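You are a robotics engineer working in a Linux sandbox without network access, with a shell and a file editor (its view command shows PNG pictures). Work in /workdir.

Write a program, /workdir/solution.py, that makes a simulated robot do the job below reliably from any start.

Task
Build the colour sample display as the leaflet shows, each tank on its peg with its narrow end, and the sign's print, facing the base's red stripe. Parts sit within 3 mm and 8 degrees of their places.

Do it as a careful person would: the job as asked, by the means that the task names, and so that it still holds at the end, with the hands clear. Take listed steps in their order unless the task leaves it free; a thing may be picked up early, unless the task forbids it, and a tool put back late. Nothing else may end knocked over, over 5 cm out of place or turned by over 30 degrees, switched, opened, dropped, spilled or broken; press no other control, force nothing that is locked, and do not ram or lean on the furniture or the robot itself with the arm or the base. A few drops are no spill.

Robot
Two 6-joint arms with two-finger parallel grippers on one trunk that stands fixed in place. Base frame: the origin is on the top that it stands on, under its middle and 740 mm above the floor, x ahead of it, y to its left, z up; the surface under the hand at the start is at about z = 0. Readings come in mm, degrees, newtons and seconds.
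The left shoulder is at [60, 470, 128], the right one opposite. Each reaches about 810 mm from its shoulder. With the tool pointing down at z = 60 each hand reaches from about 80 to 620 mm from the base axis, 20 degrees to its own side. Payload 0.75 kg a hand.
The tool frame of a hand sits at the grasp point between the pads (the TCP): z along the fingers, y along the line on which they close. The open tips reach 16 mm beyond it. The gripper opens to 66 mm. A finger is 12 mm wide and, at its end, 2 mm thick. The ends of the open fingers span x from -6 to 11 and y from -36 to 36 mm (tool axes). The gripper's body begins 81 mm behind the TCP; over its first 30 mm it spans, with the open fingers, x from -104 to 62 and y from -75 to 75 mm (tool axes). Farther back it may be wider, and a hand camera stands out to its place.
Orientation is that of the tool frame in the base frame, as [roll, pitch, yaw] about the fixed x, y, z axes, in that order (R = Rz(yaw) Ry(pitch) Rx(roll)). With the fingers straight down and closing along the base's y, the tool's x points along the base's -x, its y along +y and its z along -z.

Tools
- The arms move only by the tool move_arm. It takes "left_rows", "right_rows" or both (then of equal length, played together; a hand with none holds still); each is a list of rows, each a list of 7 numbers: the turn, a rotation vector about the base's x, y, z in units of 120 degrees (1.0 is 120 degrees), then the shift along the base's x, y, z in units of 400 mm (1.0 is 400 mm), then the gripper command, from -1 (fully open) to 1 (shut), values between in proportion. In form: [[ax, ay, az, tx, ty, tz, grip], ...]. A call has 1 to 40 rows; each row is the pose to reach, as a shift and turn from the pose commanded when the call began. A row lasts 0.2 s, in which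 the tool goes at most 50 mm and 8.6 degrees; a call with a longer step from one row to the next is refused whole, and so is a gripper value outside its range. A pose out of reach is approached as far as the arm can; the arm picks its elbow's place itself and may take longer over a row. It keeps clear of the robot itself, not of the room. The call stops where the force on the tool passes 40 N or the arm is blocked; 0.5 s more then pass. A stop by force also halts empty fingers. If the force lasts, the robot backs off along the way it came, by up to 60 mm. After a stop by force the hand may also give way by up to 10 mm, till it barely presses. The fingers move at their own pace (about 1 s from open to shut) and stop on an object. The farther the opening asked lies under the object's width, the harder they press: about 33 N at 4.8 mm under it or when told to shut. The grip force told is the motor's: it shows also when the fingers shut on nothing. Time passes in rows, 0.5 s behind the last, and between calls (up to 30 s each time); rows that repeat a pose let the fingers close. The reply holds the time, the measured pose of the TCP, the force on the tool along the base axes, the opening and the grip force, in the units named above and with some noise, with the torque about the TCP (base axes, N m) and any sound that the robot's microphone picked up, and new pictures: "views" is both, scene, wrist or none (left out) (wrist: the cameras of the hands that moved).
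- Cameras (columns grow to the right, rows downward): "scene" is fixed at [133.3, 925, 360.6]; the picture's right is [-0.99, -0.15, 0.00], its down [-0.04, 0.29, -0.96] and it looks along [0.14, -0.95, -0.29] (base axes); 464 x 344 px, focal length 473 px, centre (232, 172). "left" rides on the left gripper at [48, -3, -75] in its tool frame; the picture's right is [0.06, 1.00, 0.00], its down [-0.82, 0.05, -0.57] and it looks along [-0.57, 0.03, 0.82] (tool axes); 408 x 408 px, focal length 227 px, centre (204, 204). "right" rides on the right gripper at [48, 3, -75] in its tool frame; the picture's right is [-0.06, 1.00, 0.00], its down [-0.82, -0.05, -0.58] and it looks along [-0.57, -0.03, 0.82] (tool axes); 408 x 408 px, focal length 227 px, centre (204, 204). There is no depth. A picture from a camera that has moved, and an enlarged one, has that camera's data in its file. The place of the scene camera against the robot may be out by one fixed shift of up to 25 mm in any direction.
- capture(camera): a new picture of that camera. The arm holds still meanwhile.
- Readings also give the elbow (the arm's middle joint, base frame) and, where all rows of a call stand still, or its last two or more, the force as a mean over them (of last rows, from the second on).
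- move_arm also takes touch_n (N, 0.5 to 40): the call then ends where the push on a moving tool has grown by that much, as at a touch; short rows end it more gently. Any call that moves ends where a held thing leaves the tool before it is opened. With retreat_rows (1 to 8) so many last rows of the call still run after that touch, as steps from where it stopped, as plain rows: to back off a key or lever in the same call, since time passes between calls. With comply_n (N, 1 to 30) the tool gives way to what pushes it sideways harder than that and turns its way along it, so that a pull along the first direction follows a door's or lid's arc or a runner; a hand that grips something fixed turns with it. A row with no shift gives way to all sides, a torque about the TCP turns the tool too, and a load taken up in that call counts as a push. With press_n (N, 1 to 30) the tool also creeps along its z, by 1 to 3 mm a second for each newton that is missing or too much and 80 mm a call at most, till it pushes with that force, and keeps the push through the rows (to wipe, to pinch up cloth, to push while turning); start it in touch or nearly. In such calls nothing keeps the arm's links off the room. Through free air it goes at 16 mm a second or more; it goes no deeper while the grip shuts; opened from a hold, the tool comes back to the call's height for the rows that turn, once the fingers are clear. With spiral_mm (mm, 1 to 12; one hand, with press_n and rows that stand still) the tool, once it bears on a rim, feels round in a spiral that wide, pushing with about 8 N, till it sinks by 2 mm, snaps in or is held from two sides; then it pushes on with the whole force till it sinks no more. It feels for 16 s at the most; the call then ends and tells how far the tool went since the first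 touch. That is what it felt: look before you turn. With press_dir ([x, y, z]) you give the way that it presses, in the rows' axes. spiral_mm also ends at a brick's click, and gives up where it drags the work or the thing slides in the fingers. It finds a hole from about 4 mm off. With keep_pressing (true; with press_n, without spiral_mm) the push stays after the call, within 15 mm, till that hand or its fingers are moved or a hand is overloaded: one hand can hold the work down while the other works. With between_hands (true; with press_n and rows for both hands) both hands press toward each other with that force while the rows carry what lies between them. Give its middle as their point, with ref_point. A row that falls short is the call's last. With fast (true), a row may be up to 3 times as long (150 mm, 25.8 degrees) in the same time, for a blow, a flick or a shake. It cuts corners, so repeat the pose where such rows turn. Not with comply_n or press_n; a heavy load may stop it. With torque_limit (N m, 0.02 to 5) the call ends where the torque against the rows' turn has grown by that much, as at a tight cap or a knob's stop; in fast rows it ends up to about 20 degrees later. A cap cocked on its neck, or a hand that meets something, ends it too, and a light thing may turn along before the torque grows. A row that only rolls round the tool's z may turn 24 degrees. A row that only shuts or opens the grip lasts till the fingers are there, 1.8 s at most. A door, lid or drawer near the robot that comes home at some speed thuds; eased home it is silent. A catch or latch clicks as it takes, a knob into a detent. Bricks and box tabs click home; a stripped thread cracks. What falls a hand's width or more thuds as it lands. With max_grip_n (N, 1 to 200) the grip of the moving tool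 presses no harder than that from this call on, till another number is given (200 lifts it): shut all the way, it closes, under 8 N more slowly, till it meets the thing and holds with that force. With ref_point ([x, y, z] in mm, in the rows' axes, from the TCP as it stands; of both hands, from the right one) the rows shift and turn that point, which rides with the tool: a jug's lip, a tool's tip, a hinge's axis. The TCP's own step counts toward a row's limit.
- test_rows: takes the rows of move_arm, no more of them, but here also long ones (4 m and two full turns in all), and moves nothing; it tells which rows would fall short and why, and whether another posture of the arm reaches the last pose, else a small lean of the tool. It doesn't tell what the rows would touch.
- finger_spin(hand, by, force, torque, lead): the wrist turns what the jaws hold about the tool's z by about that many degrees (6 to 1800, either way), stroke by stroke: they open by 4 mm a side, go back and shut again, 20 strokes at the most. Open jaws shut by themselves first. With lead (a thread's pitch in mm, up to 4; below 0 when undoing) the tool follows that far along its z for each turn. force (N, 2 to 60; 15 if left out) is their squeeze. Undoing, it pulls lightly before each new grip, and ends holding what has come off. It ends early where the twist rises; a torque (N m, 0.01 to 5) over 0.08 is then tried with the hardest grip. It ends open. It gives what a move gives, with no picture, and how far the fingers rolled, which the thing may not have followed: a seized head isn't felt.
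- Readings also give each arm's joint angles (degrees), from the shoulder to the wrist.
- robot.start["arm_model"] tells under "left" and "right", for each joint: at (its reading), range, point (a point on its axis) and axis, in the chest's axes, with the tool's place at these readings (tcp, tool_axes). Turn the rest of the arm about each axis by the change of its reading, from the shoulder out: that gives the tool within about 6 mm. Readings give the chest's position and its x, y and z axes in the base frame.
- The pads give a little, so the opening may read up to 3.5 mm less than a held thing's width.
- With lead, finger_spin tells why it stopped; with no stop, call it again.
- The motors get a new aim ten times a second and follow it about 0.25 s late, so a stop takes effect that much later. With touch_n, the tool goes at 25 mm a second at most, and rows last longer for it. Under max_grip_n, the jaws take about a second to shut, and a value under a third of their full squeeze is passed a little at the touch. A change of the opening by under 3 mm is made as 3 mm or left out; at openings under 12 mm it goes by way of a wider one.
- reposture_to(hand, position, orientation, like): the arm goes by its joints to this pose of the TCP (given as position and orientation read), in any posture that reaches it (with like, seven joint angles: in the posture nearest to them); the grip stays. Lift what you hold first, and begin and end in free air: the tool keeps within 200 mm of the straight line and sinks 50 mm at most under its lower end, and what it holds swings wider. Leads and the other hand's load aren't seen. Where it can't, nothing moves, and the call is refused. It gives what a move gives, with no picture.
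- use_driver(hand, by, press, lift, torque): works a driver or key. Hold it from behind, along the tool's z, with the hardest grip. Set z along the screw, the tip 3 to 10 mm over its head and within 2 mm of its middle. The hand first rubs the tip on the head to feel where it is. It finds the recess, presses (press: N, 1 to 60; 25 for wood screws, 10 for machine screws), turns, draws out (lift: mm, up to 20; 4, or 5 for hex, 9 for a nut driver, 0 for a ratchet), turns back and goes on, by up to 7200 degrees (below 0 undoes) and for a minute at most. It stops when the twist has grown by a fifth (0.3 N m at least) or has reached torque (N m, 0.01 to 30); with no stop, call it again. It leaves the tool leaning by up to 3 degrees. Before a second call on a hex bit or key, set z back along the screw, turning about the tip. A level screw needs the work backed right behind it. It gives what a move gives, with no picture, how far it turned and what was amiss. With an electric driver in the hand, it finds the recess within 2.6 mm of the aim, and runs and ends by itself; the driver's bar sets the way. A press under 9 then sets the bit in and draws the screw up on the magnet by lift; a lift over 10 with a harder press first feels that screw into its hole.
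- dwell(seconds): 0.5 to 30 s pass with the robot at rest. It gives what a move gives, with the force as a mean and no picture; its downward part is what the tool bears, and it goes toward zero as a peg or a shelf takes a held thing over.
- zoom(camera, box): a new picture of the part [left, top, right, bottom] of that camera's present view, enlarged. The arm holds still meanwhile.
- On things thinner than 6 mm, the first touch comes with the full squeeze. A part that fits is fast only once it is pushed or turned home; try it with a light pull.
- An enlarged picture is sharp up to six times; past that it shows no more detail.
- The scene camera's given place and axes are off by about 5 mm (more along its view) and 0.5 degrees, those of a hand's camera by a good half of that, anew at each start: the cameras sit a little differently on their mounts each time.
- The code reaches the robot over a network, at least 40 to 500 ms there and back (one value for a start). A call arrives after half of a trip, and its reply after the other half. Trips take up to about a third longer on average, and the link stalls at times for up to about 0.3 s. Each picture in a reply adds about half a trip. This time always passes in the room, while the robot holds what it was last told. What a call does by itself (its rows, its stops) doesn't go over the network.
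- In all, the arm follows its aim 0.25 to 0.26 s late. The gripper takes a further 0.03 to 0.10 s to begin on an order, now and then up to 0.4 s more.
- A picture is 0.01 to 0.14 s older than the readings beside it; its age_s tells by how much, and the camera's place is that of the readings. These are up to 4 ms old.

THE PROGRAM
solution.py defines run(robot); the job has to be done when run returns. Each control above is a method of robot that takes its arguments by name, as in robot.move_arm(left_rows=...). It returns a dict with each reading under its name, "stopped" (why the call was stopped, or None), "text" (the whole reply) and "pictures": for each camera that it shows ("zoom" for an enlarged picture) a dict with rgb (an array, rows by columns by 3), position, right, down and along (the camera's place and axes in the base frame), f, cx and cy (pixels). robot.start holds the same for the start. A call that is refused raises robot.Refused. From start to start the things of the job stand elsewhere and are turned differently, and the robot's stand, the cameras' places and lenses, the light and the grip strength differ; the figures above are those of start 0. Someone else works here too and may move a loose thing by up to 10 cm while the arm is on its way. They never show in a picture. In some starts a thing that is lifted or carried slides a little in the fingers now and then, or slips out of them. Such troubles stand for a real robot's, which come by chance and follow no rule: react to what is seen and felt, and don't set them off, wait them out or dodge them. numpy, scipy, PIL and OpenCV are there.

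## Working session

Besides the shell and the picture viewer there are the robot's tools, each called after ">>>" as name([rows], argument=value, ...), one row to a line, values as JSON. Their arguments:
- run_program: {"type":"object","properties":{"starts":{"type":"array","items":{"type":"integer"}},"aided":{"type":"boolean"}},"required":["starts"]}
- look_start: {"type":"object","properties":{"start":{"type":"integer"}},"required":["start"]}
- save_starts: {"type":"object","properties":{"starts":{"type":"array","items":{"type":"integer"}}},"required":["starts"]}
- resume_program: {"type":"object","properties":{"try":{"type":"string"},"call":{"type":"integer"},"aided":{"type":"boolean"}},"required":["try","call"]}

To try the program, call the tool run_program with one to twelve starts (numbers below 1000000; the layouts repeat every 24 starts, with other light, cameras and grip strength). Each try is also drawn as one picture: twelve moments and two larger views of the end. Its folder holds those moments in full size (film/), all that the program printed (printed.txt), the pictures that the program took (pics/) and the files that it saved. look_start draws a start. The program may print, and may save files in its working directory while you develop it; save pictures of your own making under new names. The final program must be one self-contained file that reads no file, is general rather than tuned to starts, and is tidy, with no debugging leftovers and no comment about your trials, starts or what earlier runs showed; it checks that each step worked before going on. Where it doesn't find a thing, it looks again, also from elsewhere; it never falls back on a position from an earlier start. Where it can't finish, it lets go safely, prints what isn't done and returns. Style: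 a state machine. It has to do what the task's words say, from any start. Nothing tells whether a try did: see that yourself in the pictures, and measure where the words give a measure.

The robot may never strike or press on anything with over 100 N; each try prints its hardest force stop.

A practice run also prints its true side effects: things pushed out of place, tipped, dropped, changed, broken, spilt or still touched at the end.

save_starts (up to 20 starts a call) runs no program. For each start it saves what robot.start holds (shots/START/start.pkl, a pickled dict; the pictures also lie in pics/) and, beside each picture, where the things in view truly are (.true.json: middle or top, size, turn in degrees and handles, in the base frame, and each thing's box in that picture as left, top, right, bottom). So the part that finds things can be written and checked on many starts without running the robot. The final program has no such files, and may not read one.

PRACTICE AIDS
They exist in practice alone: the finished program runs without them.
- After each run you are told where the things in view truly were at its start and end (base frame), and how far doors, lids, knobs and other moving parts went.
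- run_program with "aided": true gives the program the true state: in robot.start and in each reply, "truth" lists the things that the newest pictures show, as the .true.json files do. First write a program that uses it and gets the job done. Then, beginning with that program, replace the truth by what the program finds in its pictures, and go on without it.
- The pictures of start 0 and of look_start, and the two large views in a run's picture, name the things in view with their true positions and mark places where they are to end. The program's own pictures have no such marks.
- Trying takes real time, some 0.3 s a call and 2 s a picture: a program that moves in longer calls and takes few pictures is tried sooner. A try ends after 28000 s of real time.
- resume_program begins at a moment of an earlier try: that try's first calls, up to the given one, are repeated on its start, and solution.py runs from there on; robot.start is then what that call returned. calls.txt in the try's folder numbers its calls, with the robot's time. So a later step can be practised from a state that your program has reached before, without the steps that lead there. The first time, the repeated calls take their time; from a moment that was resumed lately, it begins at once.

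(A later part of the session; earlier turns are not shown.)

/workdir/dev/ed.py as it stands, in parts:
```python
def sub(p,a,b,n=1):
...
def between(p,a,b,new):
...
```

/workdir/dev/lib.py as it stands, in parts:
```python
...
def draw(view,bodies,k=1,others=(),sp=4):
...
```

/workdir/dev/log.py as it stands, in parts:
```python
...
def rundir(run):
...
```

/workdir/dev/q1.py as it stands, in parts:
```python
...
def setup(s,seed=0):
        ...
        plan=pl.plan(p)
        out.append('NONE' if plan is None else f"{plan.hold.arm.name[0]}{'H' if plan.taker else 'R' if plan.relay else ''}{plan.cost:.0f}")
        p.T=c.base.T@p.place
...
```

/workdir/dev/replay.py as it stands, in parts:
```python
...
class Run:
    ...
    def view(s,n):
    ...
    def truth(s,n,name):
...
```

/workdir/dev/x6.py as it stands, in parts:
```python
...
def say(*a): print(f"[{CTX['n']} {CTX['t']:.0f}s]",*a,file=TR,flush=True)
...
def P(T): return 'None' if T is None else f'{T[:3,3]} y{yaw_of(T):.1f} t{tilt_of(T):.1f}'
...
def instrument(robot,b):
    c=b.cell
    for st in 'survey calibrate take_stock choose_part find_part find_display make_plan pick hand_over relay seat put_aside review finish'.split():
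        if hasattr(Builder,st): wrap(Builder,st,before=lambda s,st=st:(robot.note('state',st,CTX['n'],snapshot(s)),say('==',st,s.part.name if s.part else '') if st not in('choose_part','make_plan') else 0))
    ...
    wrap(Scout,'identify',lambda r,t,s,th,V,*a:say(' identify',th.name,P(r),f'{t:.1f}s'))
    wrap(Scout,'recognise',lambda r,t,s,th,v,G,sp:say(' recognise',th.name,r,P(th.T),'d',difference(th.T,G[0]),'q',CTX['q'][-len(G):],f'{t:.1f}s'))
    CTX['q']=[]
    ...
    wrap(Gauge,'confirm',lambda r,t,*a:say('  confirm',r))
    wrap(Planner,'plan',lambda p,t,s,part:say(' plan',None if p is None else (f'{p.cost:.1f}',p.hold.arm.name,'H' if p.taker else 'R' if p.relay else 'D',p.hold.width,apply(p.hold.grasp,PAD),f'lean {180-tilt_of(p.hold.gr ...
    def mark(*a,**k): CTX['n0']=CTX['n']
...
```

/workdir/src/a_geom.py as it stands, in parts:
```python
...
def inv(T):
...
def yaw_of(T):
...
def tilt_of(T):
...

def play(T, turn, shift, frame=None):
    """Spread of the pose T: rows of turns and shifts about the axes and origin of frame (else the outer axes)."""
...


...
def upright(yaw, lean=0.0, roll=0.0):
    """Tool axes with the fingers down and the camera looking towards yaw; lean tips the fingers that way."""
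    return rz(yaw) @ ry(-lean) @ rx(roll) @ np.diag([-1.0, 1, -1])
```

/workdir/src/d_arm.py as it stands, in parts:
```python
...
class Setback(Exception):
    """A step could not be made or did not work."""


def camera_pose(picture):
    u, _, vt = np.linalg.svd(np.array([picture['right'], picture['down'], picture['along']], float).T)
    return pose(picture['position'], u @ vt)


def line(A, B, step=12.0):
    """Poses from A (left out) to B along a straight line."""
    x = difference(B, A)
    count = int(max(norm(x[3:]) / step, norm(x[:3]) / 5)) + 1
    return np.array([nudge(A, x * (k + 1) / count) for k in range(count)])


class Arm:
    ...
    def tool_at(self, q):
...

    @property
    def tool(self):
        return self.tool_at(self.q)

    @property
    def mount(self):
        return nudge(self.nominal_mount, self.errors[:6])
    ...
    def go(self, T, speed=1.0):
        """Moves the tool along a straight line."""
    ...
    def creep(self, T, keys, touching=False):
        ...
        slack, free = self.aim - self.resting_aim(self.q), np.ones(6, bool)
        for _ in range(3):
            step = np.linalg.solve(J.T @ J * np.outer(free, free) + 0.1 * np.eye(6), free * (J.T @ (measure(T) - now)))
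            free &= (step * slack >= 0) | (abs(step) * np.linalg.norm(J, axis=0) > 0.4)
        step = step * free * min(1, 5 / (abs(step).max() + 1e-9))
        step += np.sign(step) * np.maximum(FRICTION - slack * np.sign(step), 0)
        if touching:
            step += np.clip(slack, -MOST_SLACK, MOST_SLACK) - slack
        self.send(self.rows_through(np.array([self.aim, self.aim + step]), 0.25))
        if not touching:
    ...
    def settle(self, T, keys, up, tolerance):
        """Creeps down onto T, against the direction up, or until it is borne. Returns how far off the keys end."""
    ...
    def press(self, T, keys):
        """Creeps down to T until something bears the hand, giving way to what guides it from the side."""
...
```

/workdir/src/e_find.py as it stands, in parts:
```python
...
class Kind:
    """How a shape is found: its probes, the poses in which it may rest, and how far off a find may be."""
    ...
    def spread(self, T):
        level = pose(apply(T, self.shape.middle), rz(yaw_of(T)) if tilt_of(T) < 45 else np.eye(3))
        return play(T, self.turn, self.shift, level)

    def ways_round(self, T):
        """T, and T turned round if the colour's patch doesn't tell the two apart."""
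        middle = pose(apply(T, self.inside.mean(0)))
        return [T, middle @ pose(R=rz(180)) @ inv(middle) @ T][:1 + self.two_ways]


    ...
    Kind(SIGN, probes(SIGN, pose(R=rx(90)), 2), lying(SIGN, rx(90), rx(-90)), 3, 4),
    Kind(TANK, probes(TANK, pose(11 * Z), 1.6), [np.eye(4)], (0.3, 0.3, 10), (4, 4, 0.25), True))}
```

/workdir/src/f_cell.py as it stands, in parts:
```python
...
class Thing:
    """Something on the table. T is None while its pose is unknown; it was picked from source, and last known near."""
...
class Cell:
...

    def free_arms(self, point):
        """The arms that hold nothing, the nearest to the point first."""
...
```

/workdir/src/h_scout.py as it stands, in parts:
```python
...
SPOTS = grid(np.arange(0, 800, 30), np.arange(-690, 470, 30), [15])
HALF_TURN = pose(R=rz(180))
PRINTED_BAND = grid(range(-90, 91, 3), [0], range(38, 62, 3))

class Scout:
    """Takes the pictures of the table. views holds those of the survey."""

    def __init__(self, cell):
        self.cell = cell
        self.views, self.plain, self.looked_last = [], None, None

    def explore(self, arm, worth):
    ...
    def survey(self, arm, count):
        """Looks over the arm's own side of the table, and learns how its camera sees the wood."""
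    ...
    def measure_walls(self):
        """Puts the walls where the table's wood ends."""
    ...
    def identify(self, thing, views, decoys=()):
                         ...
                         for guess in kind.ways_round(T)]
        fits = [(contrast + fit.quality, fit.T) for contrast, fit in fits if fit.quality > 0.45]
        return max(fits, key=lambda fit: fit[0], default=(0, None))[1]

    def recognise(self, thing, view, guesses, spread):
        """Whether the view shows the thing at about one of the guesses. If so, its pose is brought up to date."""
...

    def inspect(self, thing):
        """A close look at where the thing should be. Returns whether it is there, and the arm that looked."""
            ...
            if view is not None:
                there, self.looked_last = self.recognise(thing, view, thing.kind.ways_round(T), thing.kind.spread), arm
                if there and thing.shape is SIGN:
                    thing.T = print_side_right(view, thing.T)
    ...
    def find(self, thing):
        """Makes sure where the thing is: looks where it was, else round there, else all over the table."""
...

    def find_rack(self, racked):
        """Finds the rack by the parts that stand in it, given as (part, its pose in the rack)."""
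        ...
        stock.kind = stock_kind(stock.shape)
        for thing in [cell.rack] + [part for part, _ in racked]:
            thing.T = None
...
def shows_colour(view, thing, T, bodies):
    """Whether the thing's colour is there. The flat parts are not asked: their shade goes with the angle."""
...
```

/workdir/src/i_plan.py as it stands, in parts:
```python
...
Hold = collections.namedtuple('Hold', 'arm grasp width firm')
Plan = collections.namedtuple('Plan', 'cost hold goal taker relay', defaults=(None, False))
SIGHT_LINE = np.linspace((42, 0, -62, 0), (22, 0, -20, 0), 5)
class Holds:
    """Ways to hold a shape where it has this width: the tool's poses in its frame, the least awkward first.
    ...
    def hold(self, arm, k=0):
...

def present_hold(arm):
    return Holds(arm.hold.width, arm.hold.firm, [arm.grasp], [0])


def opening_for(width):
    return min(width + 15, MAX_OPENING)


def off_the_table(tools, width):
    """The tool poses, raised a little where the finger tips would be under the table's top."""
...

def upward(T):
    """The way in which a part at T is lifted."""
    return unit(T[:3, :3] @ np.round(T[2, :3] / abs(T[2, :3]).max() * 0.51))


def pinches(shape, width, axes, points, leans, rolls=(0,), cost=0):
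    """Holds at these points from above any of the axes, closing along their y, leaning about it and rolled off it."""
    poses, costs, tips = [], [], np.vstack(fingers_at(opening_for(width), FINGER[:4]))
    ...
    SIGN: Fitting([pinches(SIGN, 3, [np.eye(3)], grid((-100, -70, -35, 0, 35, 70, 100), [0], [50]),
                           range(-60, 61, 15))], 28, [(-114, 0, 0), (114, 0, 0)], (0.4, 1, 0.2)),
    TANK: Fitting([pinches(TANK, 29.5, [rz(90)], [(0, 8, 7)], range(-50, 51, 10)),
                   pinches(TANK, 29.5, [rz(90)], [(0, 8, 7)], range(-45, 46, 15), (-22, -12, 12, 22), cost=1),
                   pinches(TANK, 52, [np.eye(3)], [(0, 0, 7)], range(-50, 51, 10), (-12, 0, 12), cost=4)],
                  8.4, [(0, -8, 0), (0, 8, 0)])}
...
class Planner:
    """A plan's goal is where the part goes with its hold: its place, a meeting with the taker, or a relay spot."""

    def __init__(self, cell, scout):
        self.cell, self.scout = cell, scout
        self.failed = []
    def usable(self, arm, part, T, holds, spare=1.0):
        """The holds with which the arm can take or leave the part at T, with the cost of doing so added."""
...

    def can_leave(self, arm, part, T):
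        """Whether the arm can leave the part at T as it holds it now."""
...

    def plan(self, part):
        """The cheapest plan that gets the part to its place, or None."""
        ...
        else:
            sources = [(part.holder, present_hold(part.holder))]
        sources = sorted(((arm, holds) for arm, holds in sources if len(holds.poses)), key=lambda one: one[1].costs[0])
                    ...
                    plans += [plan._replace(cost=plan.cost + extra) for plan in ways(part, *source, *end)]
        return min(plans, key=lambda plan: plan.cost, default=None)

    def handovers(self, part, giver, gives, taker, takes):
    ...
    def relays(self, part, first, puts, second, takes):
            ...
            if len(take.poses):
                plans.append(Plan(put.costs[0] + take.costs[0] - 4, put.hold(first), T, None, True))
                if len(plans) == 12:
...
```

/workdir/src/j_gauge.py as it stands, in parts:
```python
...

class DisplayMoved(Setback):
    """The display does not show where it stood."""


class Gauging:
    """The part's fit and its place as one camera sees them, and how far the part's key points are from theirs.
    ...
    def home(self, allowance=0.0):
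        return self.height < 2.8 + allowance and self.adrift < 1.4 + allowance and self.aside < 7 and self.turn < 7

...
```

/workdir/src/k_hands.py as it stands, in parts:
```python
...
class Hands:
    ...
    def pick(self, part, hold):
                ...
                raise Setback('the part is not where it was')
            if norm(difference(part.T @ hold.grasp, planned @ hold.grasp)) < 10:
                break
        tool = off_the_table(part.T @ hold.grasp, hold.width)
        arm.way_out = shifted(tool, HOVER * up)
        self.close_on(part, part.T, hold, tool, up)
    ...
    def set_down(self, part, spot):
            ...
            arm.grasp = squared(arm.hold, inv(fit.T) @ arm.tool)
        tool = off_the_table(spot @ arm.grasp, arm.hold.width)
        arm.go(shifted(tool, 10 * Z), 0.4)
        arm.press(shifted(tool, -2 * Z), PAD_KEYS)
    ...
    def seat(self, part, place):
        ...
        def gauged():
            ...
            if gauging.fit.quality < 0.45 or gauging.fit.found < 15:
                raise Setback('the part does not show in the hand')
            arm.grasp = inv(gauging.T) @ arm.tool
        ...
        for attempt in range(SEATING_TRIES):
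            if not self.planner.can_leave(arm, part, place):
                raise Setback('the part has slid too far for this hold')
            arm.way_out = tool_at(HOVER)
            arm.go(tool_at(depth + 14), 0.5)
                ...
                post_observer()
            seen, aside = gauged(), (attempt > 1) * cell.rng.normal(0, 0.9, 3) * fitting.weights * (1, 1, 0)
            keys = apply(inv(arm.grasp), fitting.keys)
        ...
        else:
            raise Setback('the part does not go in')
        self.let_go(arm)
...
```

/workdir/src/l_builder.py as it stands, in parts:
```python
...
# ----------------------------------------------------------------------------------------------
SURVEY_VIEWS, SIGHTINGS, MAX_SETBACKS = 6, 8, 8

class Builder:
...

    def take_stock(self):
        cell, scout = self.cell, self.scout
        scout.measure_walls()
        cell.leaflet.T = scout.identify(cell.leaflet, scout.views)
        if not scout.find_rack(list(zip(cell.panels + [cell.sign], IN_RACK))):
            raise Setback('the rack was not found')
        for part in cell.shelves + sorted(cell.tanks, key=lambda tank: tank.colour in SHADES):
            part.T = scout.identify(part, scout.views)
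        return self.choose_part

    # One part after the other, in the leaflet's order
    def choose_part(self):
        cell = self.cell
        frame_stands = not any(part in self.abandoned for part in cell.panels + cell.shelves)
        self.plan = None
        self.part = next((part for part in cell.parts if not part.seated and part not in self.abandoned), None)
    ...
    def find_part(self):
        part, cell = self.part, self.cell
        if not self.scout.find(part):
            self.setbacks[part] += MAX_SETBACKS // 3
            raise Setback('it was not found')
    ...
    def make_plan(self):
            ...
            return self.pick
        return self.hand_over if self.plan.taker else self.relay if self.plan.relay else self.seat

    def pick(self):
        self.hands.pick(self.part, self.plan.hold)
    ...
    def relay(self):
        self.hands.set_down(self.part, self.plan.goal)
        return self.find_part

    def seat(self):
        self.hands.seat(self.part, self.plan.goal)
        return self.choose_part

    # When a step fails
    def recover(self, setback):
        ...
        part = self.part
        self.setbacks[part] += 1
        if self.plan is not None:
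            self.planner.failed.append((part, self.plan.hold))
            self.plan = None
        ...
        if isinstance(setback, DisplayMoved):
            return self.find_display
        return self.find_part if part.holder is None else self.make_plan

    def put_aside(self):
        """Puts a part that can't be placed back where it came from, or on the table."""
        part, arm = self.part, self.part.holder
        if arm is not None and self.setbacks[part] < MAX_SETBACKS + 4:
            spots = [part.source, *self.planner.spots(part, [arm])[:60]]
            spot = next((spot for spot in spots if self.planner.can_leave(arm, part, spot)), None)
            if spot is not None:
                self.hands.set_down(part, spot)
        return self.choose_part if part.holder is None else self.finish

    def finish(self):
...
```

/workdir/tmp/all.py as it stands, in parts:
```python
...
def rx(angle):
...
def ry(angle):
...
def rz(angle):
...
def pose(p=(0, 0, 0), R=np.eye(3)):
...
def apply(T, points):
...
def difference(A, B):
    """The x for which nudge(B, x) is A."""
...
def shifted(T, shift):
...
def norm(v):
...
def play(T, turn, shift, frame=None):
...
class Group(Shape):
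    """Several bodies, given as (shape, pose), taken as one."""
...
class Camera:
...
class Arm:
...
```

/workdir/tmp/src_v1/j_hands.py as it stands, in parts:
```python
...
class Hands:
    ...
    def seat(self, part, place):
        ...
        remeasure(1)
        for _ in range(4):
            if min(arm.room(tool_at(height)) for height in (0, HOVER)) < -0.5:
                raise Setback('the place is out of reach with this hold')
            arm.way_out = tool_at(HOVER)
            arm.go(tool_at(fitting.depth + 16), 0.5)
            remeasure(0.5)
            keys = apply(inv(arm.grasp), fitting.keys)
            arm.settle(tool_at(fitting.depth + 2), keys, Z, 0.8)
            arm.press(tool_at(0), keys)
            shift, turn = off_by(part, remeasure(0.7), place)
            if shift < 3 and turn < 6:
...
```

```bash
cd /workdir/dev; tail -3 ../tmp/a.txt ../tmp/b.txt | cut -c1-200; env | grep -i thread; cat > u4.py <<'E'
from replay import *
import cProfile,pstats
RESTS=[pose(-TANK.middle*(1,1,0))]+lying(TANK,*(rx(8)@ry(r) for r in (102,-102,132,-132,165,-165)))
def level(T): 
    y=T[:3,1];return pose(apply(T,TANK.middle)*(1,1,0),rz(np.degrees(np.arctan2(-y[0],y[1]))))
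R=Run('17_2');v=R.view(94);c=R.cell;th=c.things[7];sc=Scout(c);th.T=None
def f():
    T=sc.identify(th,[v])
    for L in (level(T),level(T)@HALF_TURN):
        for i,rest in enumerate(RESTS):
            G=L@rest;M=pose(apply(G,TANK.middle),L[:3,:3])
            locate([v],TANK,G,play(G,(4,10,12) if i else (.3,.3,12),(4,4,0.8),M),c.bodies(th),0.9)
cProfile.run('f()','../tmp/prof');pstats.Stats('../tmp/prof').sort_stats('cumtime').print_stats(18)
E
python3 u4.py | cut -c1-150
```

```text
Fri Dec 25 15:22:32 2026    ../tmp/prof

         3320643 function calls (3317551 primitive calls) in 15.814 seconds

   Ordered by: cumulative time
   List reduced from 279 to 18 due to restriction <18>

   ncalls  tottime  percall  cumtime  percall filename:lineno(function)
        1    0.000    0.000   15.814   15.814 {built-in method builtins.exec}
        1    0.000    0.000   15.814   15.814 <string>:1(<module>)
        1    0.001    0.001   15.814   15.814 /workdir/dev/u4.py:7(f)
       22    0.003    0.000   15.565    0.708 /workdir/tmp/all.py:595(locate)
       64    0.004    0.000   14.606    0.228 /workdir/tmp/all.py:601(improved)
      278    0.038    0.000    9.365    0.034 /workdir/tmp/all.py:519(refine)
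      856    0.024    0.000    8.192    0.010 /workdir/tmp/all.py:494(edge_misses)
      920    0.099    0.000    7.443    0.008 /workdir/tmp/all.py:472(outline)
      924    1.568    0.002    6.112    0.007 /workdir/tmp/all.py:452(unhidden)
       64    0.107    0.002    6.089    0.095 /workdir/tmp/all.py:549(search)
        1    0.000    0.000    5.794    5.794 /workdir/tmp/all.py:1447(identify)
      448    0.264    0.001    5.341    0.012 /workdir/tmp/all.py:578(leaders)
      512    3.117    0.006    4.974    0.010 /workdir/tmp/all.py:569(score)
    94975    2.016    0.000    2.016    0.000 {method 'reduce' of 'numpy.ufunc' objects}
     6039    0.014    0.000    1.339    0.000 {method 'sum' of 'numpy.ndarray' objects}

tail: option used in invalid context -- 3
```

```bash
cd /workdir/dev; python3 - <<'E'
import glob,re,collections,numpy as np
Q=collections.defaultdict(list)
for f in glob.glob('/workdir/runs/016_*/trace.txt'):
    for l in open(f):
        m=re.search(r'recognise (\w+) tank (\w+) .* q \[(.*)\]',l)
        if m:
            q=[float(x.replace('np.float64(','').replace(')','')) for x in m.group(3).split(',')]
            if m.group(2)=='True': Q[len(q),m.group(1)].append(max(q))
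for k in sorted(Q): print(k,np.sort(Q[k]))
E
cat > u5.py <<'E'
from replay import *
for s in sys.argv[1:]:
    R=Run(f'17_{s}')
    for n,k,r in R.L[1:]:
        if n=='note' and k[0]=='fallen' and k[3] and k[2] in R.views:
            v=R.view(k[2]);c=R.cell;th=c.things[k[1]];th.T=None
            F=hunt([v],th.kind,th.colour,c.known(th),c.rng)
            print(s,k[2],th.colour,k[3]['tilt'],[(round(float(a),2),round(norm(T[:2,3]-k[3]['centre'][:2]))) for a,T in F[:3]])
E
python3 u5.py 2 17 13
```

```text
(1, 'black') [0.71 0.76 0.76 0.76 0.76 0.78 0.78 0.78 0.8  0.81 0.81 0.81 0.81 0.83
 0.83 0.86 0.86 0.88 0.88 0.9 ]
(1, 'blue') [0.72 0.75 0.76 0.77 0.78 0.78 0.78 0.79 0.8  0.83 0.83 0.86 0.87 0.87
 0.88 0.88 0.9 ]
(1, 'green') [0.77 0.77 0.79 0.79 0.81 0.82 0.83 0.83 0.84 0.84 0.86 0.86 0.88 0.93]
(1, 'orange') [0.73 0.8  0.82 0.84 0.84 0.84 0.85 0.89 0.91 0.91 0.91 0.95]
(1, 'purple') [0.76 0.77 0.78 0.78 0.79 0.83 0.84 0.85 0.86 0.86 0.87 0.87 0.88 0.88
 0.89 0.93]
(1, 'red') [0.7  0.75 0.8  0.8  0.83 0.84 0.85 0.85 0.86 0.88 0.88 0.89 0.9  0.9
 0.95]
(1, 'white') [0.75 0.76 0.78 0.8  0.8  0.8  0.8  0.81 0.82 0.83 0.83 0.85 0.85 0.86
 0.87 0.88 0.89 0.89 0.9 ]
(1, 'yellow') [0.75 0.78 0.8  0.81 0.82 0.85 0.86 0.88 0.88 0.89 0.9  0.91 0.91 0.91]
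(2, 'black') [0.71 0.76 0.76 0.76 0.78 0.79 0.79 0.79 0.79 0.79 0.8  0.81 0.82 0.83
 0.84 0.84 0.84 0.85 0.9  0.9 ]
(2, 'blue') [0.77 0.77 0.78 0.81 0.85 0.86 0.86 0.87 0.87 0.88 0.88 0.89 0.89 0.9
 0.9  0.9  0.95]
(2, 'green') [0.78 0.79 0.79 0.81 0.82 0.85 0.85 0.86 0.86 0.87 0.91 0.92 0.92 0.93]
(2, 'orange') [0.68 0.75 0.77 0.81 0.81 0.81 0.83 0.86 0.86 0.87 0.87 0.88 0.89 0.9
 0.92]
(2, 'purple') [0.79 0.81 0.81 0.82 0.82 0.83 0.85 0.86 0.86 0.88 0.88 0.89 0.9  0.9
 0.91 0.92]
(2, 'red') [0.76 0.77 0.77 0.8  0.81 0.82 0.82 0.84 0.86 0.86 0.87 0.87 0.88 0.89
 0.91]
(2, 'white') [0.74 0.75 0.76 0.79 0.79 0.79 0.8  0.81 0.81 0.82 0.82 0.84 0.86 0.86
 0.86 0.87 0.88 0.89 0.9  0.93]
(2, 'yellow') [0.8  0.84 0.86 0.86 0.89 0.89 0.89 0.89 0.89 0.9  0.91 0.92 0.93 0.93]
2 94 blue 125 [(0.77, 5), (0.65, 4), (0.56, 1)]
2 96 blue 125 [(0.67, 5), (0.62, 8), (0.6, 6)]
2 98 blue 125 [(0.61, 6), (0.6, 7), (0.6, 5)]
2 142 purple 103 [(0.77, 2), (0.73, 8), (0.58, 5)]
2 144 purple 103 [(0.76, 2), (0.7, 2), (0.55, 15)]
2 146 purple 103 [(0.72, 6), (0.72, 5), (0.61, 18)]
2 195 black 139 [(0.36, 10), (0.31, 21), (0.31, 21)]
2 198 black 139 [(0.74, 172), (0.73, 169), (0.72, 170)]
2 201 black 139 []
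2 225 white 103 [(0.79, 8), (0.77, 16), (0.65, 10)]
2 227 white 103 [(0.62, 13), (0.55, 19), (0.52, 8)]
2 229 white 103 [(0.62, 11), (0.52, 17), (0.47, 15)]
2 311 red 139 [(0.77, 6), (0.69, 8), (0.6, 12)]
2 313 red 139 [(0.79, 8), (0.71, 6), (0.59, 12)]
2 315 red 139 [(0.73, 5), (0.61, 2), (0.59, 9)]
2 340 orange 103 [(0.57, 7), (0.54, 11), (0.53, 11)]
2 342 orange 103 [(0.62, 11), (0.61, 7), (0.6, 8)]
2 344 orange 103 []
2 368 yellow 103 [(0.6, 4), (0.58, 8), (0.58, 10)]
2 370 yellow 103 [(0.67, 7), (0.67, 6), (0.54, 16)]
2 372 yellow 103 [(0.59, 8), (0.59, 4), (0.58, 12)]
17 167 blue 103 [(0.71, 4), (0.66, 10), (0.63, 8)]
17 169 blue 103 [(0.76, 3), (0.73, 3), (0.61, 9)]
17 171 blue 103 [(0.15, 59), (0.14, 67), (0.09, 55)]
17 214 purple 98 [(0.75, 6), (0.68, 11), (0.66, 10)]
17 216 purple 98 [(0.73, 5), (0.67, 4), (0.58, 10)]
17 218 purple 98 [(0.74, 6), (0.65, 5), (0.6, 10)]
17 242 black 167 [(0.74, 15), (0.68, 23), (0.65, 24)]
17 244 black 167 [(0.77, 3), (0.74, 4), (0.6, 15)]
17 246 black 167 [(0.7, 5), (0.63, 5), (0.56, 18)]
17 270 white 103 [(0.78, 2), (0.7, 7), (0.56, 6)]
17 272 white 103 [(0.62, 1), (0.61, 11), (0.61, 3)]
17 274 white 103 [(0.78, 3), (0.72, 4), (0.57, 4)]
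17 299 red 103 []
17 301 red 103 []
17 303 red 103 []
17 346 orange 163 [(0.73, 3), (0.61, 7), (0.53, 14)]
17 348 orange 163 [(0.76, 3), (0.64, 5), (0.57, 5)]
17 350 orange 163 [(0.78, 5), (0.68, 2), (0.57, 6)]
17 375 yellow 98 [(0.6, 10), (0.58, 2), (0.58, 15)]
17 377 yellow 98 [(0.61, 7), (0.61, 12), (0.6, 7)]
17 379 yellow 98 [(0.62, 12), (0.6, 6), (0.6, 12)]
17 403 green 125 [(0.77, 4), (0.64, 6), (0.59, 12)]
17 405 green 125 [(0.78, 4), (0.65, 2), (0.56, 14)]
17 407 green 125 []
13 124 blue 104 [(0.63, 4), (0.57, 2), (0.52, 10)]
13 126 blue 104 [(0.64, 5), (0.61, 7), (0.6, 2)]
13 128 blue 104 [(0.75, 4), (0.62, 2), (0.6, 12)]
13 171 purple 103 []
13 173 purple 103 [(0.58, 9), (0.53, 14), (0.51, 11)]
13 175 purple 103 []
13 239 black 103 [(0.54, 12), (0.49, 3), (0.44, 15)]
13 241 black 103 [(0.58, 1), (0.51, 6), (0.44, 12)]
13 243 black 103 [(0.68, 4), (0.62, 10), (0.55, 9)]
13 305 white 103 [(0.78, 2), (0.74, 6), (0.56, 6)]
13 307 white 103 [(0.74, 2), (0.71, 4), (0.6, 11)]
13 309 white 103 [(0.63, 4), (0.63, 4), (0.59, 14)]
13 333 red 103 [(0.72, 5), (0.7, 9), (0.6, 4)]
13 335 red 103 [(0.63, 16), (0.62, 4), (0.62, 15)]
13 337 red 103 [(0.6, 8), (0.6, 4), (0.59, 11)]
13 379 orange 104 [(0.55, 8), (0.54, 10), (0.52, 4)]
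13 381 orange 104 [(0.58, 3), (0.56, 6), (0.56, 9)]
13 383 orange 104 [(0.59, 2), (0.56, 5), (0.56, 13)]
13 461 yellow 106 [(0.72, 5), (0.69, 4), (0.59, 12)]
13 463 yellow 106 [(0.57, 3), (0.54, 12), (0.53, 10)]
13 465 yellow 106 [(0.68, 6), (0.67, 4), (0.55, 18)]
13 496 green 125 [(0.76, 3), (0.63, 1), (0.59, 10)]
13 498 green 125 [(0.68, 2), (0.64, 2), (0.57, 17)]
13 500 green 125 [(0.65, 1), (0.61, 10), (0.6, 13)]
```

```bash
cd /workdir && cat > dev/e1.py <<'E'
from ed import *
sub('a_geom.py','''def play(T, turn''','''def level(T):
    """The upright axes that keep the heading of T's x or y, whichever lies flatter."""
    x, y = T[:3, 0], T[:3, 1]
    return rz(np.degrees(np.arctan2(x[1], x[0]) if abs(x[2]) < abs(y[2]) else np.arctan2(-y[0], y[1])))


def play(T, turn''')
sub('e_find.py','''        level = pose(apply(T, self.shape.middle), rz(yaw_of(T)) if tilt_of(T) < 45 else np.eye(3))
        return play(T, self.turn, self.shift, level)
''','''        return play(T, self.turn, self.shift, pose(apply(T, self.shape.middle), level(T)))
''')
sub('e_find.py','''        return [T, middle @ pose(R=rz(180)) @ inv(middle) @ T][:1 + self.two_ways]
''','''        return [T, middle @ HALF_TURN @ inv(middle) @ T][:1 + self.two_ways]

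    def upsets(self, T):
        """Other ways up in which the shape may lie about there after a fall."""
        return []


class TankKind(Kind):
    """A tank is hunted as if it stood. It may also lie on its side or its back, with its narrow end dipping."""

    def spread(self, T):
        if tilt_of(T) < 45:
            return super().spread(T)
        return play(T, (4, 10, 12), (4, 4, 0.8), pose(apply(T, TANK.middle), level(T)))

    def upsets(self, T):
        rests = lying(TANK, np.eye(3), *(rx(8) @ ry(side * roll) for roll in (102, 132, 165) for side in (-1, 1)))
        return [P @ rest for P in self.ways_round(pose(apply(T, TANK.middle) * (1, 1, 0), level(T))) for rest in rests]
''')
sub('e_find.py',"    Kind(TANK, probes","    TankKind(TANK, probes")
sub('h_scout.py',"HALF_TURN = pose(R=rz(180))\n","")
sub('a_geom.py','''    return rz(yaw) @ ry(-lean) @ rx(roll) @ np.diag([-1.0, 1, -1])
''','''    return rz(yaw) @ ry(-lean) @ rx(roll) @ np.diag([-1.0, 1, -1])


HALF_TURN = pose(R=rz(180))
''')
sub('h_scout.py','''    """Takes the pictures of the table. views holds those of the survey."""''','''    """Takes the pictures of the table. views holds those of the survey. Once wary, it reckons with fallen things."""''')
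sub('h_scout.py',"        self.views, self.plain, self.looked_last = [], None, None\n","        self.views, self.plain, self.looked_last, self.wary = [], None, None, False\n")
sub('h_scout.py','''        fits = [(contrast + fit.quality, fit.T) for contrast, fit in fits if fit.quality > 0.45]
''','''        fits = [(contrast + fit.quality, fit.T) for contrast, fit in fits
                if fit.quality > 0.45 or self.wary and contrast > 0.5]
''')
between('h_scout.py','    def recognise(','    def inspect(','''    def recognise(self, thing, view, guesses, spread, any_way_up=False):
        """Whether the view shows the thing at about one of the guesses. If so, its pose is brought up to date."""
        def fits(poses):
            return [locate([view], thing.shape, T, spread(T), bodies, 0.75) for T in poses]

        bodies = self.cell.bodies(thing)
        best = max(fits(guesses), key=lambda fit: fit.score)
        if any_way_up and best.quality < 0.86 and shows_colour(view, thing, best.T, bodies):
            best = max([best] + fits(thing.kind.upsets(best.T)),
                       key=lambda fit: fit.quality + 0.04 * (tilt_of(fit.T) < 45))
        if best.quality < 0.55 or best.found < 20 or not shows_colour(view, thing, best.T, bodies):
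            return False
        thing.T = best.T
        return True

''')
sub('h_scout.py','''                there, self.looked_last = self.recognise(thing, view, thing.kind.ways_round(T), thing.kind.spread), arm
''','''                self.looked_last = arm
                there = self.recognise(thing, view, thing.kind.ways_round(T), thing.kind.spread, self.wary)
''')
E
python3 -c "import sys;sys.path.insert(0,'dev');exec(open('dev/e1.py').read())"; cd dev; cat > u6.py <<'E'
"""wary recognise on the upright inspections of a run"""
from replay import *
import re
for run in sys.argv[1:]:
    R=Run(run);tr=open(log.rundir(run)+'/trace.txt').read();out=[];t0=time.time()
    for n,col in re.findall(r'\[(\d+) \d+s\]  recognise (\w+) tank True .* q \[.*,.*\]',tr):
        n=int(n);v=R.view(n);c=R.cell;th=next(t for t in c.tanks if t.colour==col);sc=Scout(c);Q=[]
        loc=locate
        def l2(*a,**k): f=loc(*a,**k);Q.append(f);return f
        import lib;lib.locate=l2
        ok=sc.recognise(th,v,th.kind.ways_round(th.T),th.kind.spread,True);lib.locate=loc
        t=R.truth(n,col+' sample')
        out.append(f"{n}{col[:3]} {t[0]['tilt'] if t else '?'}>{tilt_of(th.T):.0f} {max(f.quality for f in Q if tilt_of(f.T)<45):.2f}/{max([f.quality for f in Q if tilt_of(f.T)>45],default=0):.2f}")
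    print(run,' | '.join(out),f'{time.time()-t0:.0f}s',flush=True)
E
(timeout 570 python3 u6.py 16_8 16_9 16_10 16_11 16_12 16_13 > ../tmp/a.txt 2>&1 &  timeout 570 python3 u6.py 16_18 16_14 16_15 16_17 16_19 > ../tmp/b.txt 2>&1; wait); cat ../tmp/a.txt ../tmp/b.txt
```

```text
16_8 225blu 0>0 0.87/0.00 | 250blu 0>0 0.86/0.00 | 276blu 0>0 0.88/0.00 | 308pur 0>0 0.85/0.68 | 338bla 0>0 0.83/0.71 | 361bla 0>0 0.86/0.68 | 392whi 0>0 0.75/0.72 | 424red 0>0 0.83/0.69 | 451red 0>0 0.77/0.60 | 484ora 0>0 0.89/0.00 | 515ora 0>0 0.68/0.61 | 577yel 0>0 0.84/0.73 | 608yel 0>0 0.89/0.00 | 641gre 0>0 0.91/0.00 115s
16_9 223blu 0>0 0.95/0.00 | 256pur 0>0 0.89/0.00 | 281pur 0>0 0.91/0.00 | 310bla 0>0 0.76/0.70 | 334bla 0>0 0.84/0.65 | 366whi 0>0 0.88/0.00 | 397red 0>0 0.92/0.76 | 431ora 0>0 0.87/0.00 | 465yel 0>0 0.89/0.00 | 505gre 0>0 0.93/0.00 58s
16_10 254blu 0>0 0.78/0.67 | 286pur 0>0 0.86/0.00 | 313pur 0>0 0.83/0.64 | 342bla 0>0 0.79/0.72 | 350bla 0>0 0.81/0.72 | 359bla 0>0 0.81/0.67 | 368bla 0>0 0.80/0.76 | 376bla 0>0 0.78/0.72 | 384bla 0>0 0.79/0.74 | 405bla 0>0 0.84/0.71 | 438whi 0>0 0.75/0.75 | 451whi 0>0 0.76/0.63 | 484red 0>0 0.78/0.73 | 519ora 0>0 0.87/0.00 | 556yel 0>0 0.86/0.78 | 590gre 0>0 0.85/0.74 202s
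16_11 237blu 0>0 0.90/0.00 | 270pur 0>0 0.90/0.00 | 301bla 0>0 0.84/0.64 | 331whi 0>0 0.86/0.00 | 358whi 0>0 0.86/0.73 | 388red 0>0 0.86/0.00 | 425ora 0>0 0.81/0.67 | 455yel 0>0 0.93/0.00 | 492gre 0>0 0.86/0.72 83s
16_18 228blu 0>0 0.90/0.00 | 265pur 0>0 0.81/0.72 | 291pur 0>0 0.82/0.69 | 322bla 0>0 0.80/0.75 | 353whi 0>0 0.86/0.00 | 361whi 0>0 0.82/0.66 | 370whi 0>0 0.86/0.66 | 393whi 0>0 0.82/0.76 | 424red 0>0 0.91/0.00 | 457ora 0>0 0.87/0.71 | 479ora 125>0 0.81/0.90 | 484ora 125>0 0.84/0.91 | 486ora 125>0 0.83/0.92 | 530yel 0>0 0.91/0.00 | 564gre 0>0 0.82/0.69 136s
16_14 254blu 0>0 0.88/0.00 | 282blu 0>0 0.87/0.00 | 316pur 0>0 0.92/0.00 | 355bla 0>0 0.85/0.73 | 385whi 0>0 0.80/0.70 | 409whi 0>0 0.89/0.00 | 438red 0>0 0.84/0.70 | 446red 0>0 0.89/0.00 | 476ora 0>0 0.81/0.77 | 508yel 0>0 0.89/0.00 | 540gre 0>0 0.78/0.69 87s
16_15 248blu 0>0 0.85/0.70 | 288pur 0>0 0.86/0.00 | 324bla 0>0 0.71/0.60 | 353whi 0>0 0.82/0.67 | 379whi 0>0 0.93/0.00 | 411red 0>0 0.82/0.72 | 444ora 0>0 0.86/0.74 | 476yel 0>0 0.89/0.00 | 505gre 0>0 0.92/0.00 | 531gre 0>0 0.87/0.00 75s
16_17 241blu 0>0 0.90/0.00 | 268blu 0>0 0.89/0.00 | 302pur 0>0 0.81/0.70 | 327pur 0>0 0.88/0.00 | 357bla 0>0 0.90/0.00 | 392whi 0>0 0.87/0.00 | 422red 0>0 0.87/0.00 | 450red 0>0 0.88/0.63 | 479ora 0>0 0.88/0.00 | 515yel 0>0 0.90/0.00 | 552gre 0>0 0.79/0.63 55s
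16_19 270blu 0>0 0.86/0.00 | 298blu 0>0 0.81/0.65 | 315blu 0>0 0.78/0.67 | 349pur 0>0 0.83/0.75 | 381bla 0>0 0.82/0.74 | 413whi 0>0 0.81/0.72 | 445red 0>0 0.88/0.00 | 475red 0>0 0.84/0.76 | 508ora 0>0 0.90/0.00 | 543yel 0>0 0.87/0.74 | 576gre 0>0 0.92/0.00 | 590gre 0>0 0.85/0.72 134s
```

```bash
cd /workdir/dev; cat > u7.py <<'E'
from replay import *
R=Run('16_18');ims=[]
for n in (479,484,486):
    v=R.view(n);c=R.cell;th=next(t for t in c.tanks if t.colour=='orange');sc=Scout(c);T0=th.T
    ok=sc.recognise(th,v,th.kind.ways_round(th.T),th.kind.spread,True)
    F=[locate([v],TANK,T,th.kind.spread(T),c.bodies(th),0.75) for T in th.kind.upsets(th.T)]
    print(ok,tilt_of(th.T),[(round(f.quality,2),round(tilt_of(f.T)),round(f.found)) for f in F])
    b=max(F,key=lambda f:f.quality)
    ims+=[draw(v,[(TANK,th.T)]),draw(v,[(TANK,b.T)])]
mont(ims,'../tmp/o.png',6,0.7)
E
python3 u7.py
```

```text
False 0.004505891103562088 [(0.77, 0, 22), (0.76, 100, 25), (0.89, 124, 72), (0.77, 136, 25), (0.89, 125, 72), (0.65, 168, 41), (0.78, 156, 74), (0.63, 0, 23), (0.72, 118, 61), (0.8, 100, 30), (0.77, 133, 64), (0.72, 130, 27), (0.74, 157, 71), (0.7, 157, 76)]
False 0.005062377384959411 [(0.78, 0, 27), (0.8, 102, 29), (0.91, 124, 83), (0.79, 138, 28), (0.89, 125, 82), (0.66, 170, 46), (0.8, 154, 84), (0.62, 0, 21), (0.48, 104, 72), (0.72, 105, 30), (0.51, 124, 59), (0.78, 127, 32), (0.51, 152, 62), (0.51, 156, 38)]
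False 0.005245408106702518 [(0.78, 0, 28), (0.76, 94, 27), (0.92, 125, 77), (0.75, 148, 32), (0.92, 125, 77), (0.62, 160, 38), (0.76, 166, 61), (0.53, 0, 22), (0.77, 122, 64), (0.77, 90, 31), (0.78, 128, 64), (0.62, 126, 26), (0.5, 155, 56), (0.72, 164, 67)]
```

View /workdir/tmp/o.png

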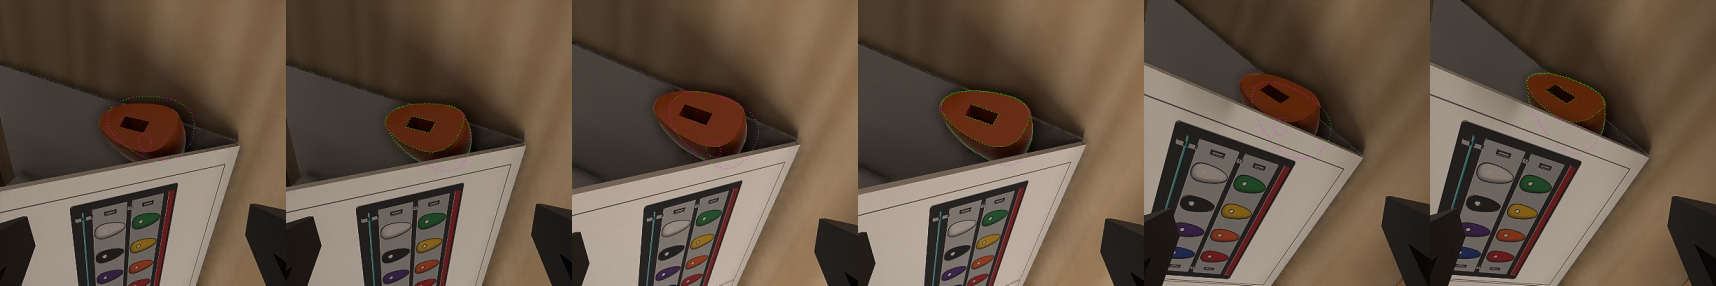

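```bash
cd /workdir && cat > dev/e1.py <<'E'
from ed import *
# planner
sub('i_plan.py',"'cost hold goal taker relay', defaults=(None, False))","'cost hold goal taker rest', defaults=(None, None))")
between('i_plan.py','def present_hold','def opening_for','''def present_hold(arm):
    return arm.hold._replace(grasp=arm.grasp)


def only(hold):
    return Holds(hold.width, hold.firm, [hold.grasp], [0])


''')
between('i_plan.py','def upward','def pinches','''def upward(T):
    """The way in which a part at T is lifted: along its own axis if that is nearly upright."""
    k = abs(T[2, :3]).argmax()
    return T[:3, k] * np.sign(T[2, k]) if abs(T[2, k]) > 0.93 else Z


''')
sub('i_plan.py',"pinches(TANK, 52, [np.eye(3)], [(0, 0, 7)], range(-50, 51, 10), (-12, 0, 12), cost=4)],",
"pinches(TANK, 52, ry([0, 90, -90, 180]), [(0, 0, 7)], range(-49, 50, 7), (-10, 0, 10), cost=4)],")
sub('i_plan.py','''    """A plan's goal is where the part goes with its hold: its place, a meeting with the taker, or a relay spot."""''',
'''    """A plan's goal is where the part goes with its hold: its place, a meeting with the taker, or a relay spot.

    At a relay spot the part is let go, and is expected to come to its rest.
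    """''')
between('i_plan.py','    def can_leave','    def plan(','''    def suits(self, part, T, hold):
        """Whether the part can be taken or left at T by this hold."""
        return len(self.usable(hold.arm, part, T, only(hold), 0).poses) > 0

''')
sub('i_plan.py',"sources = [(part.holder, present_hold(part.holder))]","sources = [(part.holder, only(present_hold(part.holder)))]")
sub('i_plan.py','''        return min(plans, key=lambda plan: plan.cost, default=None)
''','''        if not plans and part.shape in (TANK, SHELF):
            plans = self.rightings(part, sources)
        return min(plans, key=lambda plan: plan.cost, default=None)
''')
sub('i_plan.py',"put.hold(first), T, None, True))","put.hold(first), T, rest=T))")
open('/workdir/src/i_plan.py','a').write('''
    def rightings(self, part, sources):
        """Plans that set the part down in the open as nearly upright as one hold allows. A tank rolls on by itself."""
        plans, spots = [], {arm: self.spots(part, [arm])[:25] for arm, _ in sources}
        for roll in range(0, 100 if part.shape is TANK else 1, 8):
            for (arm, holds), tipped in itertools.product(sources, lying(part.shape, ry(roll), ry(-roll))):
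                for rest in spots[arm]:
                    T = pose(rest[:3, 3] * (1, 1, 0), level(rest)) @ tipped
                    put = self.usable(arm, part, T, holds)
                    plans += [Plan(cost, put.hold(arm), T, rest=rest) for cost in put.costs[:1]]
            if len(plans) > 3:
                break
        return plans
''')
# hands
sub('k_hands.py','''            if norm(difference(part.T @ hold.grasp, planned @ hold.grasp)) < 10:
                break
''','''            if norm(difference(part.T @ hold.grasp, planned @ hold.grasp)) < 10:
                break
            self.check_room(part, part.T, hold)
''')
sub('k_hands.py','''    def pick(self''','''    def check_room(self, part, T, hold):
        if not self.planner.suits(part, T, hold):
            raise Setback('the part has shifted too far for this hold')

    def pick(self''')
sub('k_hands.py','''            if not self.planner.can_leave(arm, part, place):
                raise Setback('the part has slid too far for this hold')
''','''            self.check_room(part, place, present_hold(arm))
''')
sub('k_hands.py','''        tool = off_the_table(spot @ arm.grasp, arm.hold.width)
''','''        self.check_room(part, spot, present_hold(arm))
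        tool = off_the_table(spot @ arm.grasp, arm.hold.width)
''')
sub('k_hands.py','''            for _ in range(3):
                if seen.home() or seen.height > depth - 3.5 or seen.aside > 8:
                    break
                if seen.height < 3:
                    arm.go(shifted(arm.tool, 5 * Z), 0.3)
                arm.press(tool_at(0), apply(inv(arm.grasp), fitting.keys))
                seen = gauged()
''','''            for _ in range(4):
                if seen.home() or seen.height > depth - 3.5 or seen.aside > 8:
                    break
                keys = apply(inv(arm.grasp), fitting.keys)
                if part.shape is SIGN and seen.height < 8:
                    arm.settle(tool_at(0.8), keys, Z, 0.6)
                else:
                    arm.press(tool_at(6 * (part.shape is SIGN)), keys)
                seen = gauged()
''')
sub('k_hands.py',"cell.rng.normal(0, 0.9, 3) * fitting.weights * (1, 1, 0)","cell.rng.normal(0, 0.9, 3) * (part.shape is not SIGN, 1, 0)")
sub('i_plan.py',"(0.4, 1, 0.2))","(1, 0.6, 0.4))")
sub('j_gauge.py',"self.adrift < 1.4 + allowance","self.adrift < 1.2 + allowance")
# builder
between('l_builder.py','    def take_stock','    # One part after','''    def take_stock(self):
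        cell, scout = self.cell, self.scout
        scout.measure_walls()
        cell.leaflet.T = scout.identify(cell.leaflet, scout.views)
        self.find_rack()
        for part in cell.shelves + sorted(cell.tanks, key=lambda tank: tank.colour in SHADES):
            part.T = scout.identify(part, scout.views)
        return self.choose_part

    def find_rack(self):
        if not self.scout.find_rack():
            raise Setback('the rack was not found')
        return self.find_part

''')
sub('l_builder.py','''        if not self.scout.find(part):
''','''        if part in cell.racked and self.setbacks[part] < 4:
            if part.T is None or not self.scout.inspect(part)[0]:
                raise RackMoved('it is not in the rack')
        elif not self.scout.find(part):
''')
sub('l_builder.py',"self.relay if self.plan.relay else self.seat","self.seat if self.plan.rest is None else self.relay")
sub('l_builder.py','''        self.hands.set_down(self.part, self.plan.goal)
        return self.find_part
''','''        self.hands.set_down(self.part, self.plan.goal)
        self.part.T = self.plan.rest
        self.setbacks[self.part] += 1
        if self.setbacks[self.part] > MAX_SETBACKS:
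            raise Setback('it does not come to lie so that it can be fitted')
        return self.find_part
''')
sub('l_builder.py','''        self.setbacks[part] += 1
        if self.plan is not None:''','''        self.setbacks[part] += 1
        self.scout.wary = True
        if self.plan is not None:''')
sub('l_builder.py','''            return self.find_display
''','''            return self.find_display
        if isinstance(setback, RackMoved):
            return self.find_rack
        if isinstance(setback, BadHold) and part.holder is not None and part.shape in (TANK, SHELF):
            return self.put_aside
''')
sub('l_builder.py','''        """Puts a part that can't be placed back where it came from, or on the table."""''','''        """Puts a part that can't be placed as it is held on the table, or back where it came from."""''')
sub('l_builder.py','''            spots = [part.source, *self.planner.spots(part, [arm])[:60]]
            spot = next((spot for spot in spots if self.planner.can_leave(arm, part, spot)), None)
''','''            spots = [part.source, *self.planner.spots(part, [arm])[:60]]
            spot = next((spot for spot in spots if self.planner.suits(part, spot, present_hold(arm))), None)
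''')
sub('l_builder.py',"on the table, or back where it came from.","back where it came from, or on the table.")
sub('l_builder.py',"        return self.choose_part if part.holder is None else self.finish\n","        return self.choose_part if part.holder is None else self.finish if part in self.abandoned else self.make_plan\n")
sub('l_builder.py',"MAX_SETBACKS = 6, 8, 8","MAX_SETBACKS = 6, 8, 12")
sub('j_gauge.py','''class DisplayMoved(Setback):
    """The display does not show where it stood."""


''','')
sub('d_arm.py','''    """A step could not be made or did not work."""
''','''    """A step could not be made or did not work."""


class DisplayMoved(Setback):
    """The display does not show where it stood."""


class RackMoved(Setback):
    """A part does not show where it stood in the rack."""


class BadHold(Setback):
    """The part can't be fitted as it is held."""
''')
sub('k_hands.py',"raise Setback('the part does not show in the hand')","raise BadHold('the part does not show in the hand')")
sub('k_hands.py',"raise Setback('the part does not go in')","raise BadHold('the part does not go in')")
between('h_scout.py','    def find_rack','        for thing in [cell.rack]','''    def find_rack(self):
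        """Finds the rack by the parts that stand in it."""
        cell, racked = self.cell, self.cell.racked.items()
        stock = Thing('stock', Group([(part.shape, P) for part, P in racked]), 'teal', cell.rack.T)
        stock.kind = stock_kind(stock.shape)
''')
sub('h_scout.py',"        for thing in [cell.rack] + [part for part, _ in racked]:","        for thing in [cell.rack, *cell.racked]:")
sub('f_cell.py','''    def free_arms(''','''    @property
    def racked(self):
        """The parts that have not been taken from the rack, with their poses in it."""
        return {part: P for part, P in zip(self.panels + [self.sign], IN_RACK) if part.source is None}

    def free_arms(''')
sub('/workdir/dev/x6.py',"'R' if p.relay else 'D'","'D' if p.rest is None else f'R{tilt_of(p.goal):.0f}'")
sub('/workdir/dev/x6.py',"find_part find_display","find_part find_display find_rack")
sub('/workdir/dev/x6.py',"lambda r,t,s,th,v,G,sp:say(' recognise',th.name,r,P(th.T),'d',difference(th.T,G[0]),'q',CTX['q'][-len(G):],f'{t:.1f}s'))","lambda r,t,s,th,v,G,*a:say(' recognise',th.name,r,P(th.T),'d',difference(th.T,G[0]),'q',CTX['q'][CTX['q0']:],f'{t:.1f}s'),lambda *a:CTX.update(q0=len(CTX['q'])))")
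sub('/workdir/dev/x6.py',"round(f.quality,2)","round(float(f.quality),2)")
sub('/workdir/dev/q1.py',"'R' if plan.relay else ''","'' if plan.rest is None else 'R'")
E
python3 -c "import sys;sys.path.insert(0,'dev');exec(open('dev/e1.py').read())"; cd dev; cat > q3.py <<'E'
"""plans for fallen tanks, followed through"""
from q1 import *
for s in map(int,sys.argv[1:]):
    c,sc,pl=setup(s,0);rng=c.rng
    for p in c.panels+c.shelves: p.T=c.base.T@p.place
    for p in c.tanks:
        t=time.time();roll=rng.choice([103,103,125,139,167])*rng.choice([-1,1])
        p.T=pose(p.T[:3,3],rz(rng.uniform(0,360)))@lying(TANK,rx(8)@ry(roll))[0];out=[]
        for k in range(3):
            plan=pl.plan(p)
            if plan is None: out.append('NONE');break
            r=tilt_of(plan.goal);tool=p.T@plan.hold.grasp
            out.append(f"{plan.hold.arm.name[0]} w{plan.hold.width} cost {plan.cost:.0f} pick tilt {180-tilt_of(tool):.0f} left {r:.0f} put tilt {180-tilt_of(plan.goal@plan.hold.grasp):.0f}")
            if r<45: break
            p.T=plan.rest@lying(TANK,rx(8)@ry(103*np.sign((inv(plan.rest)@plan.goal)[0,2])))[0]
        print(s,p.colour,roll,' | '.join(out),f'{time.time()-t:.0f}s',flush=True)
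        p.T=c.base.T@p.place
E
(timeout 500 python3 q3.py 2 13 > ../tmp/a.txt 2>&1 & timeout 500 python3 q3.py 10 17 > ../tmp/b.txt 2>&1; wait); cat ../tmp/a.txt ../tmp/b.txt
```

```text
2 blue -103 r w52 cost 10 pick tilt 22 left 32 put tilt 59 4s
2 purple 103 r w52 cost 20 pick tilt 41 left 0 put tilt 62 5s
2 black -103 r w52 cost 19 pick tilt 49 left 0 put tilt 55 1s
2 white 139 r w52 cost 18 pick tilt 52 left 24 put tilt 66 4s
2 red 103 r w52 cost 18 pick tilt 61 left 0 put tilt 42 4s
2 orange 167 r w52 cost 13 pick tilt 41 left 88 put tilt 64 | r w52 cost 19 pick tilt 41 left 0 put tilt 62 9s
2 yellow 167 r w52 cost 9 pick tilt 62 left 56 put tilt 49 | r w52 cost 14 pick tilt 19 left 32 put tilt 65 14s
2 green 103 r w52 cost 14 pick tilt 34 left 8 put tilt 61 1s
13 blue 103 r w52 cost 17 pick tilt 49 left 0 put tilt 55 3s
13 purple 125 r w52 cost 8 pick tilt 49 left 16 put tilt 60 5s
13 black -103 r w52 cost 17 pick tilt 49 left 0 put tilt 55 3s
13 white 125 r w52 cost 9 pick tilt 16 left 64 put tilt 47 | r w52 cost 10 pick tilt 20 left 48 put tilt 63 | r w52 cost 20 pick tilt 47 left 0 put tilt 56 17s
13 red -167 r w52 cost 9 pick tilt 63 left 56 put tilt 48 | r w52 cost 17 pick tilt 49 left 0 put tilt 55 13s
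13 orange -103 r w52 cost 18 pick tilt 47 left 0 put tilt 56 3s
13 yellow -103 r w52 cost 16 pick tilt 61 left 0 put tilt 42 4s
13 green -167 r w52 cost 8 pick tilt 49 left 80 put tilt 65 | r w52 cost 14 pick tilt 34 left 8 put tilt 61 6s
10 blue 125 r w52 cost 10 pick tilt 22 left 40 put tilt 64 7s
10 purple -103 r w52 cost 19 pick tilt 49 left 0 put tilt 55 5s
10 black 103 r w52 cost 11 pick tilt 28 left 64 put tilt 61 | r w52 cost 12 pick tilt 41 left 16 put tilt 47 8s
10 white 167 r w52 cost 14 pick tilt 42 left 64 put tilt 61 | r w52 cost 19 pick tilt 45 left 0 put tilt 62 10s
10 red -167 r w52 cost 8 pick tilt 49 left 56 put tilt 62 | r w52 cost 16 pick tilt 49 left 0 put tilt 55 12s
10 orange -103 r w52 cost 20 pick tilt 45 left 0 put tilt 62 3s
10 yellow 139 r w52 cost 11 pick tilt 29 left 48 put tilt 63 | r w52 cost 17 pick tilt 61 left 0 put tilt 42 8s
10 green -103 r w52 cost 21 pick tilt 45 left 0 put tilt 62 3s
17 blue 139 r w52 cost 14 pick tilt 48 left 24 put tilt 66 7s
17 purple -139 l w52 cost 12 pick tilt 22 left 88 put tilt 64 | l w52 cost 10 pick tilt 21 left 24 put tilt 59 6s
17 black -103 r w52 cost 17 pick tilt 49 left 0 put tilt 55 3s
17 white -103 r w52 cost 19 pick tilt 41 left 0 put tilt 62 3s
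17 red 139 r w52 cost 12 pick tilt 19 left 80 put tilt 65 | r w52 cost 17 pick tilt 61 left 0 put tilt 42 9s
17 orange -167 r w52 cost 19 pick tilt 52 left 56 put tilt 62 | r w52 cost 16 pick tilt 61 left 0 put tilt 42 11s
17 yellow 103 r w52 cost 14 pick tilt 34 left 8 put tilt 61 2s
17 green -167 r w52 cost 8 pick tilt 49 left 56 put tilt 62 | r w52 cost 17 pick tilt 49 left 0 put tilt 55 6s
```

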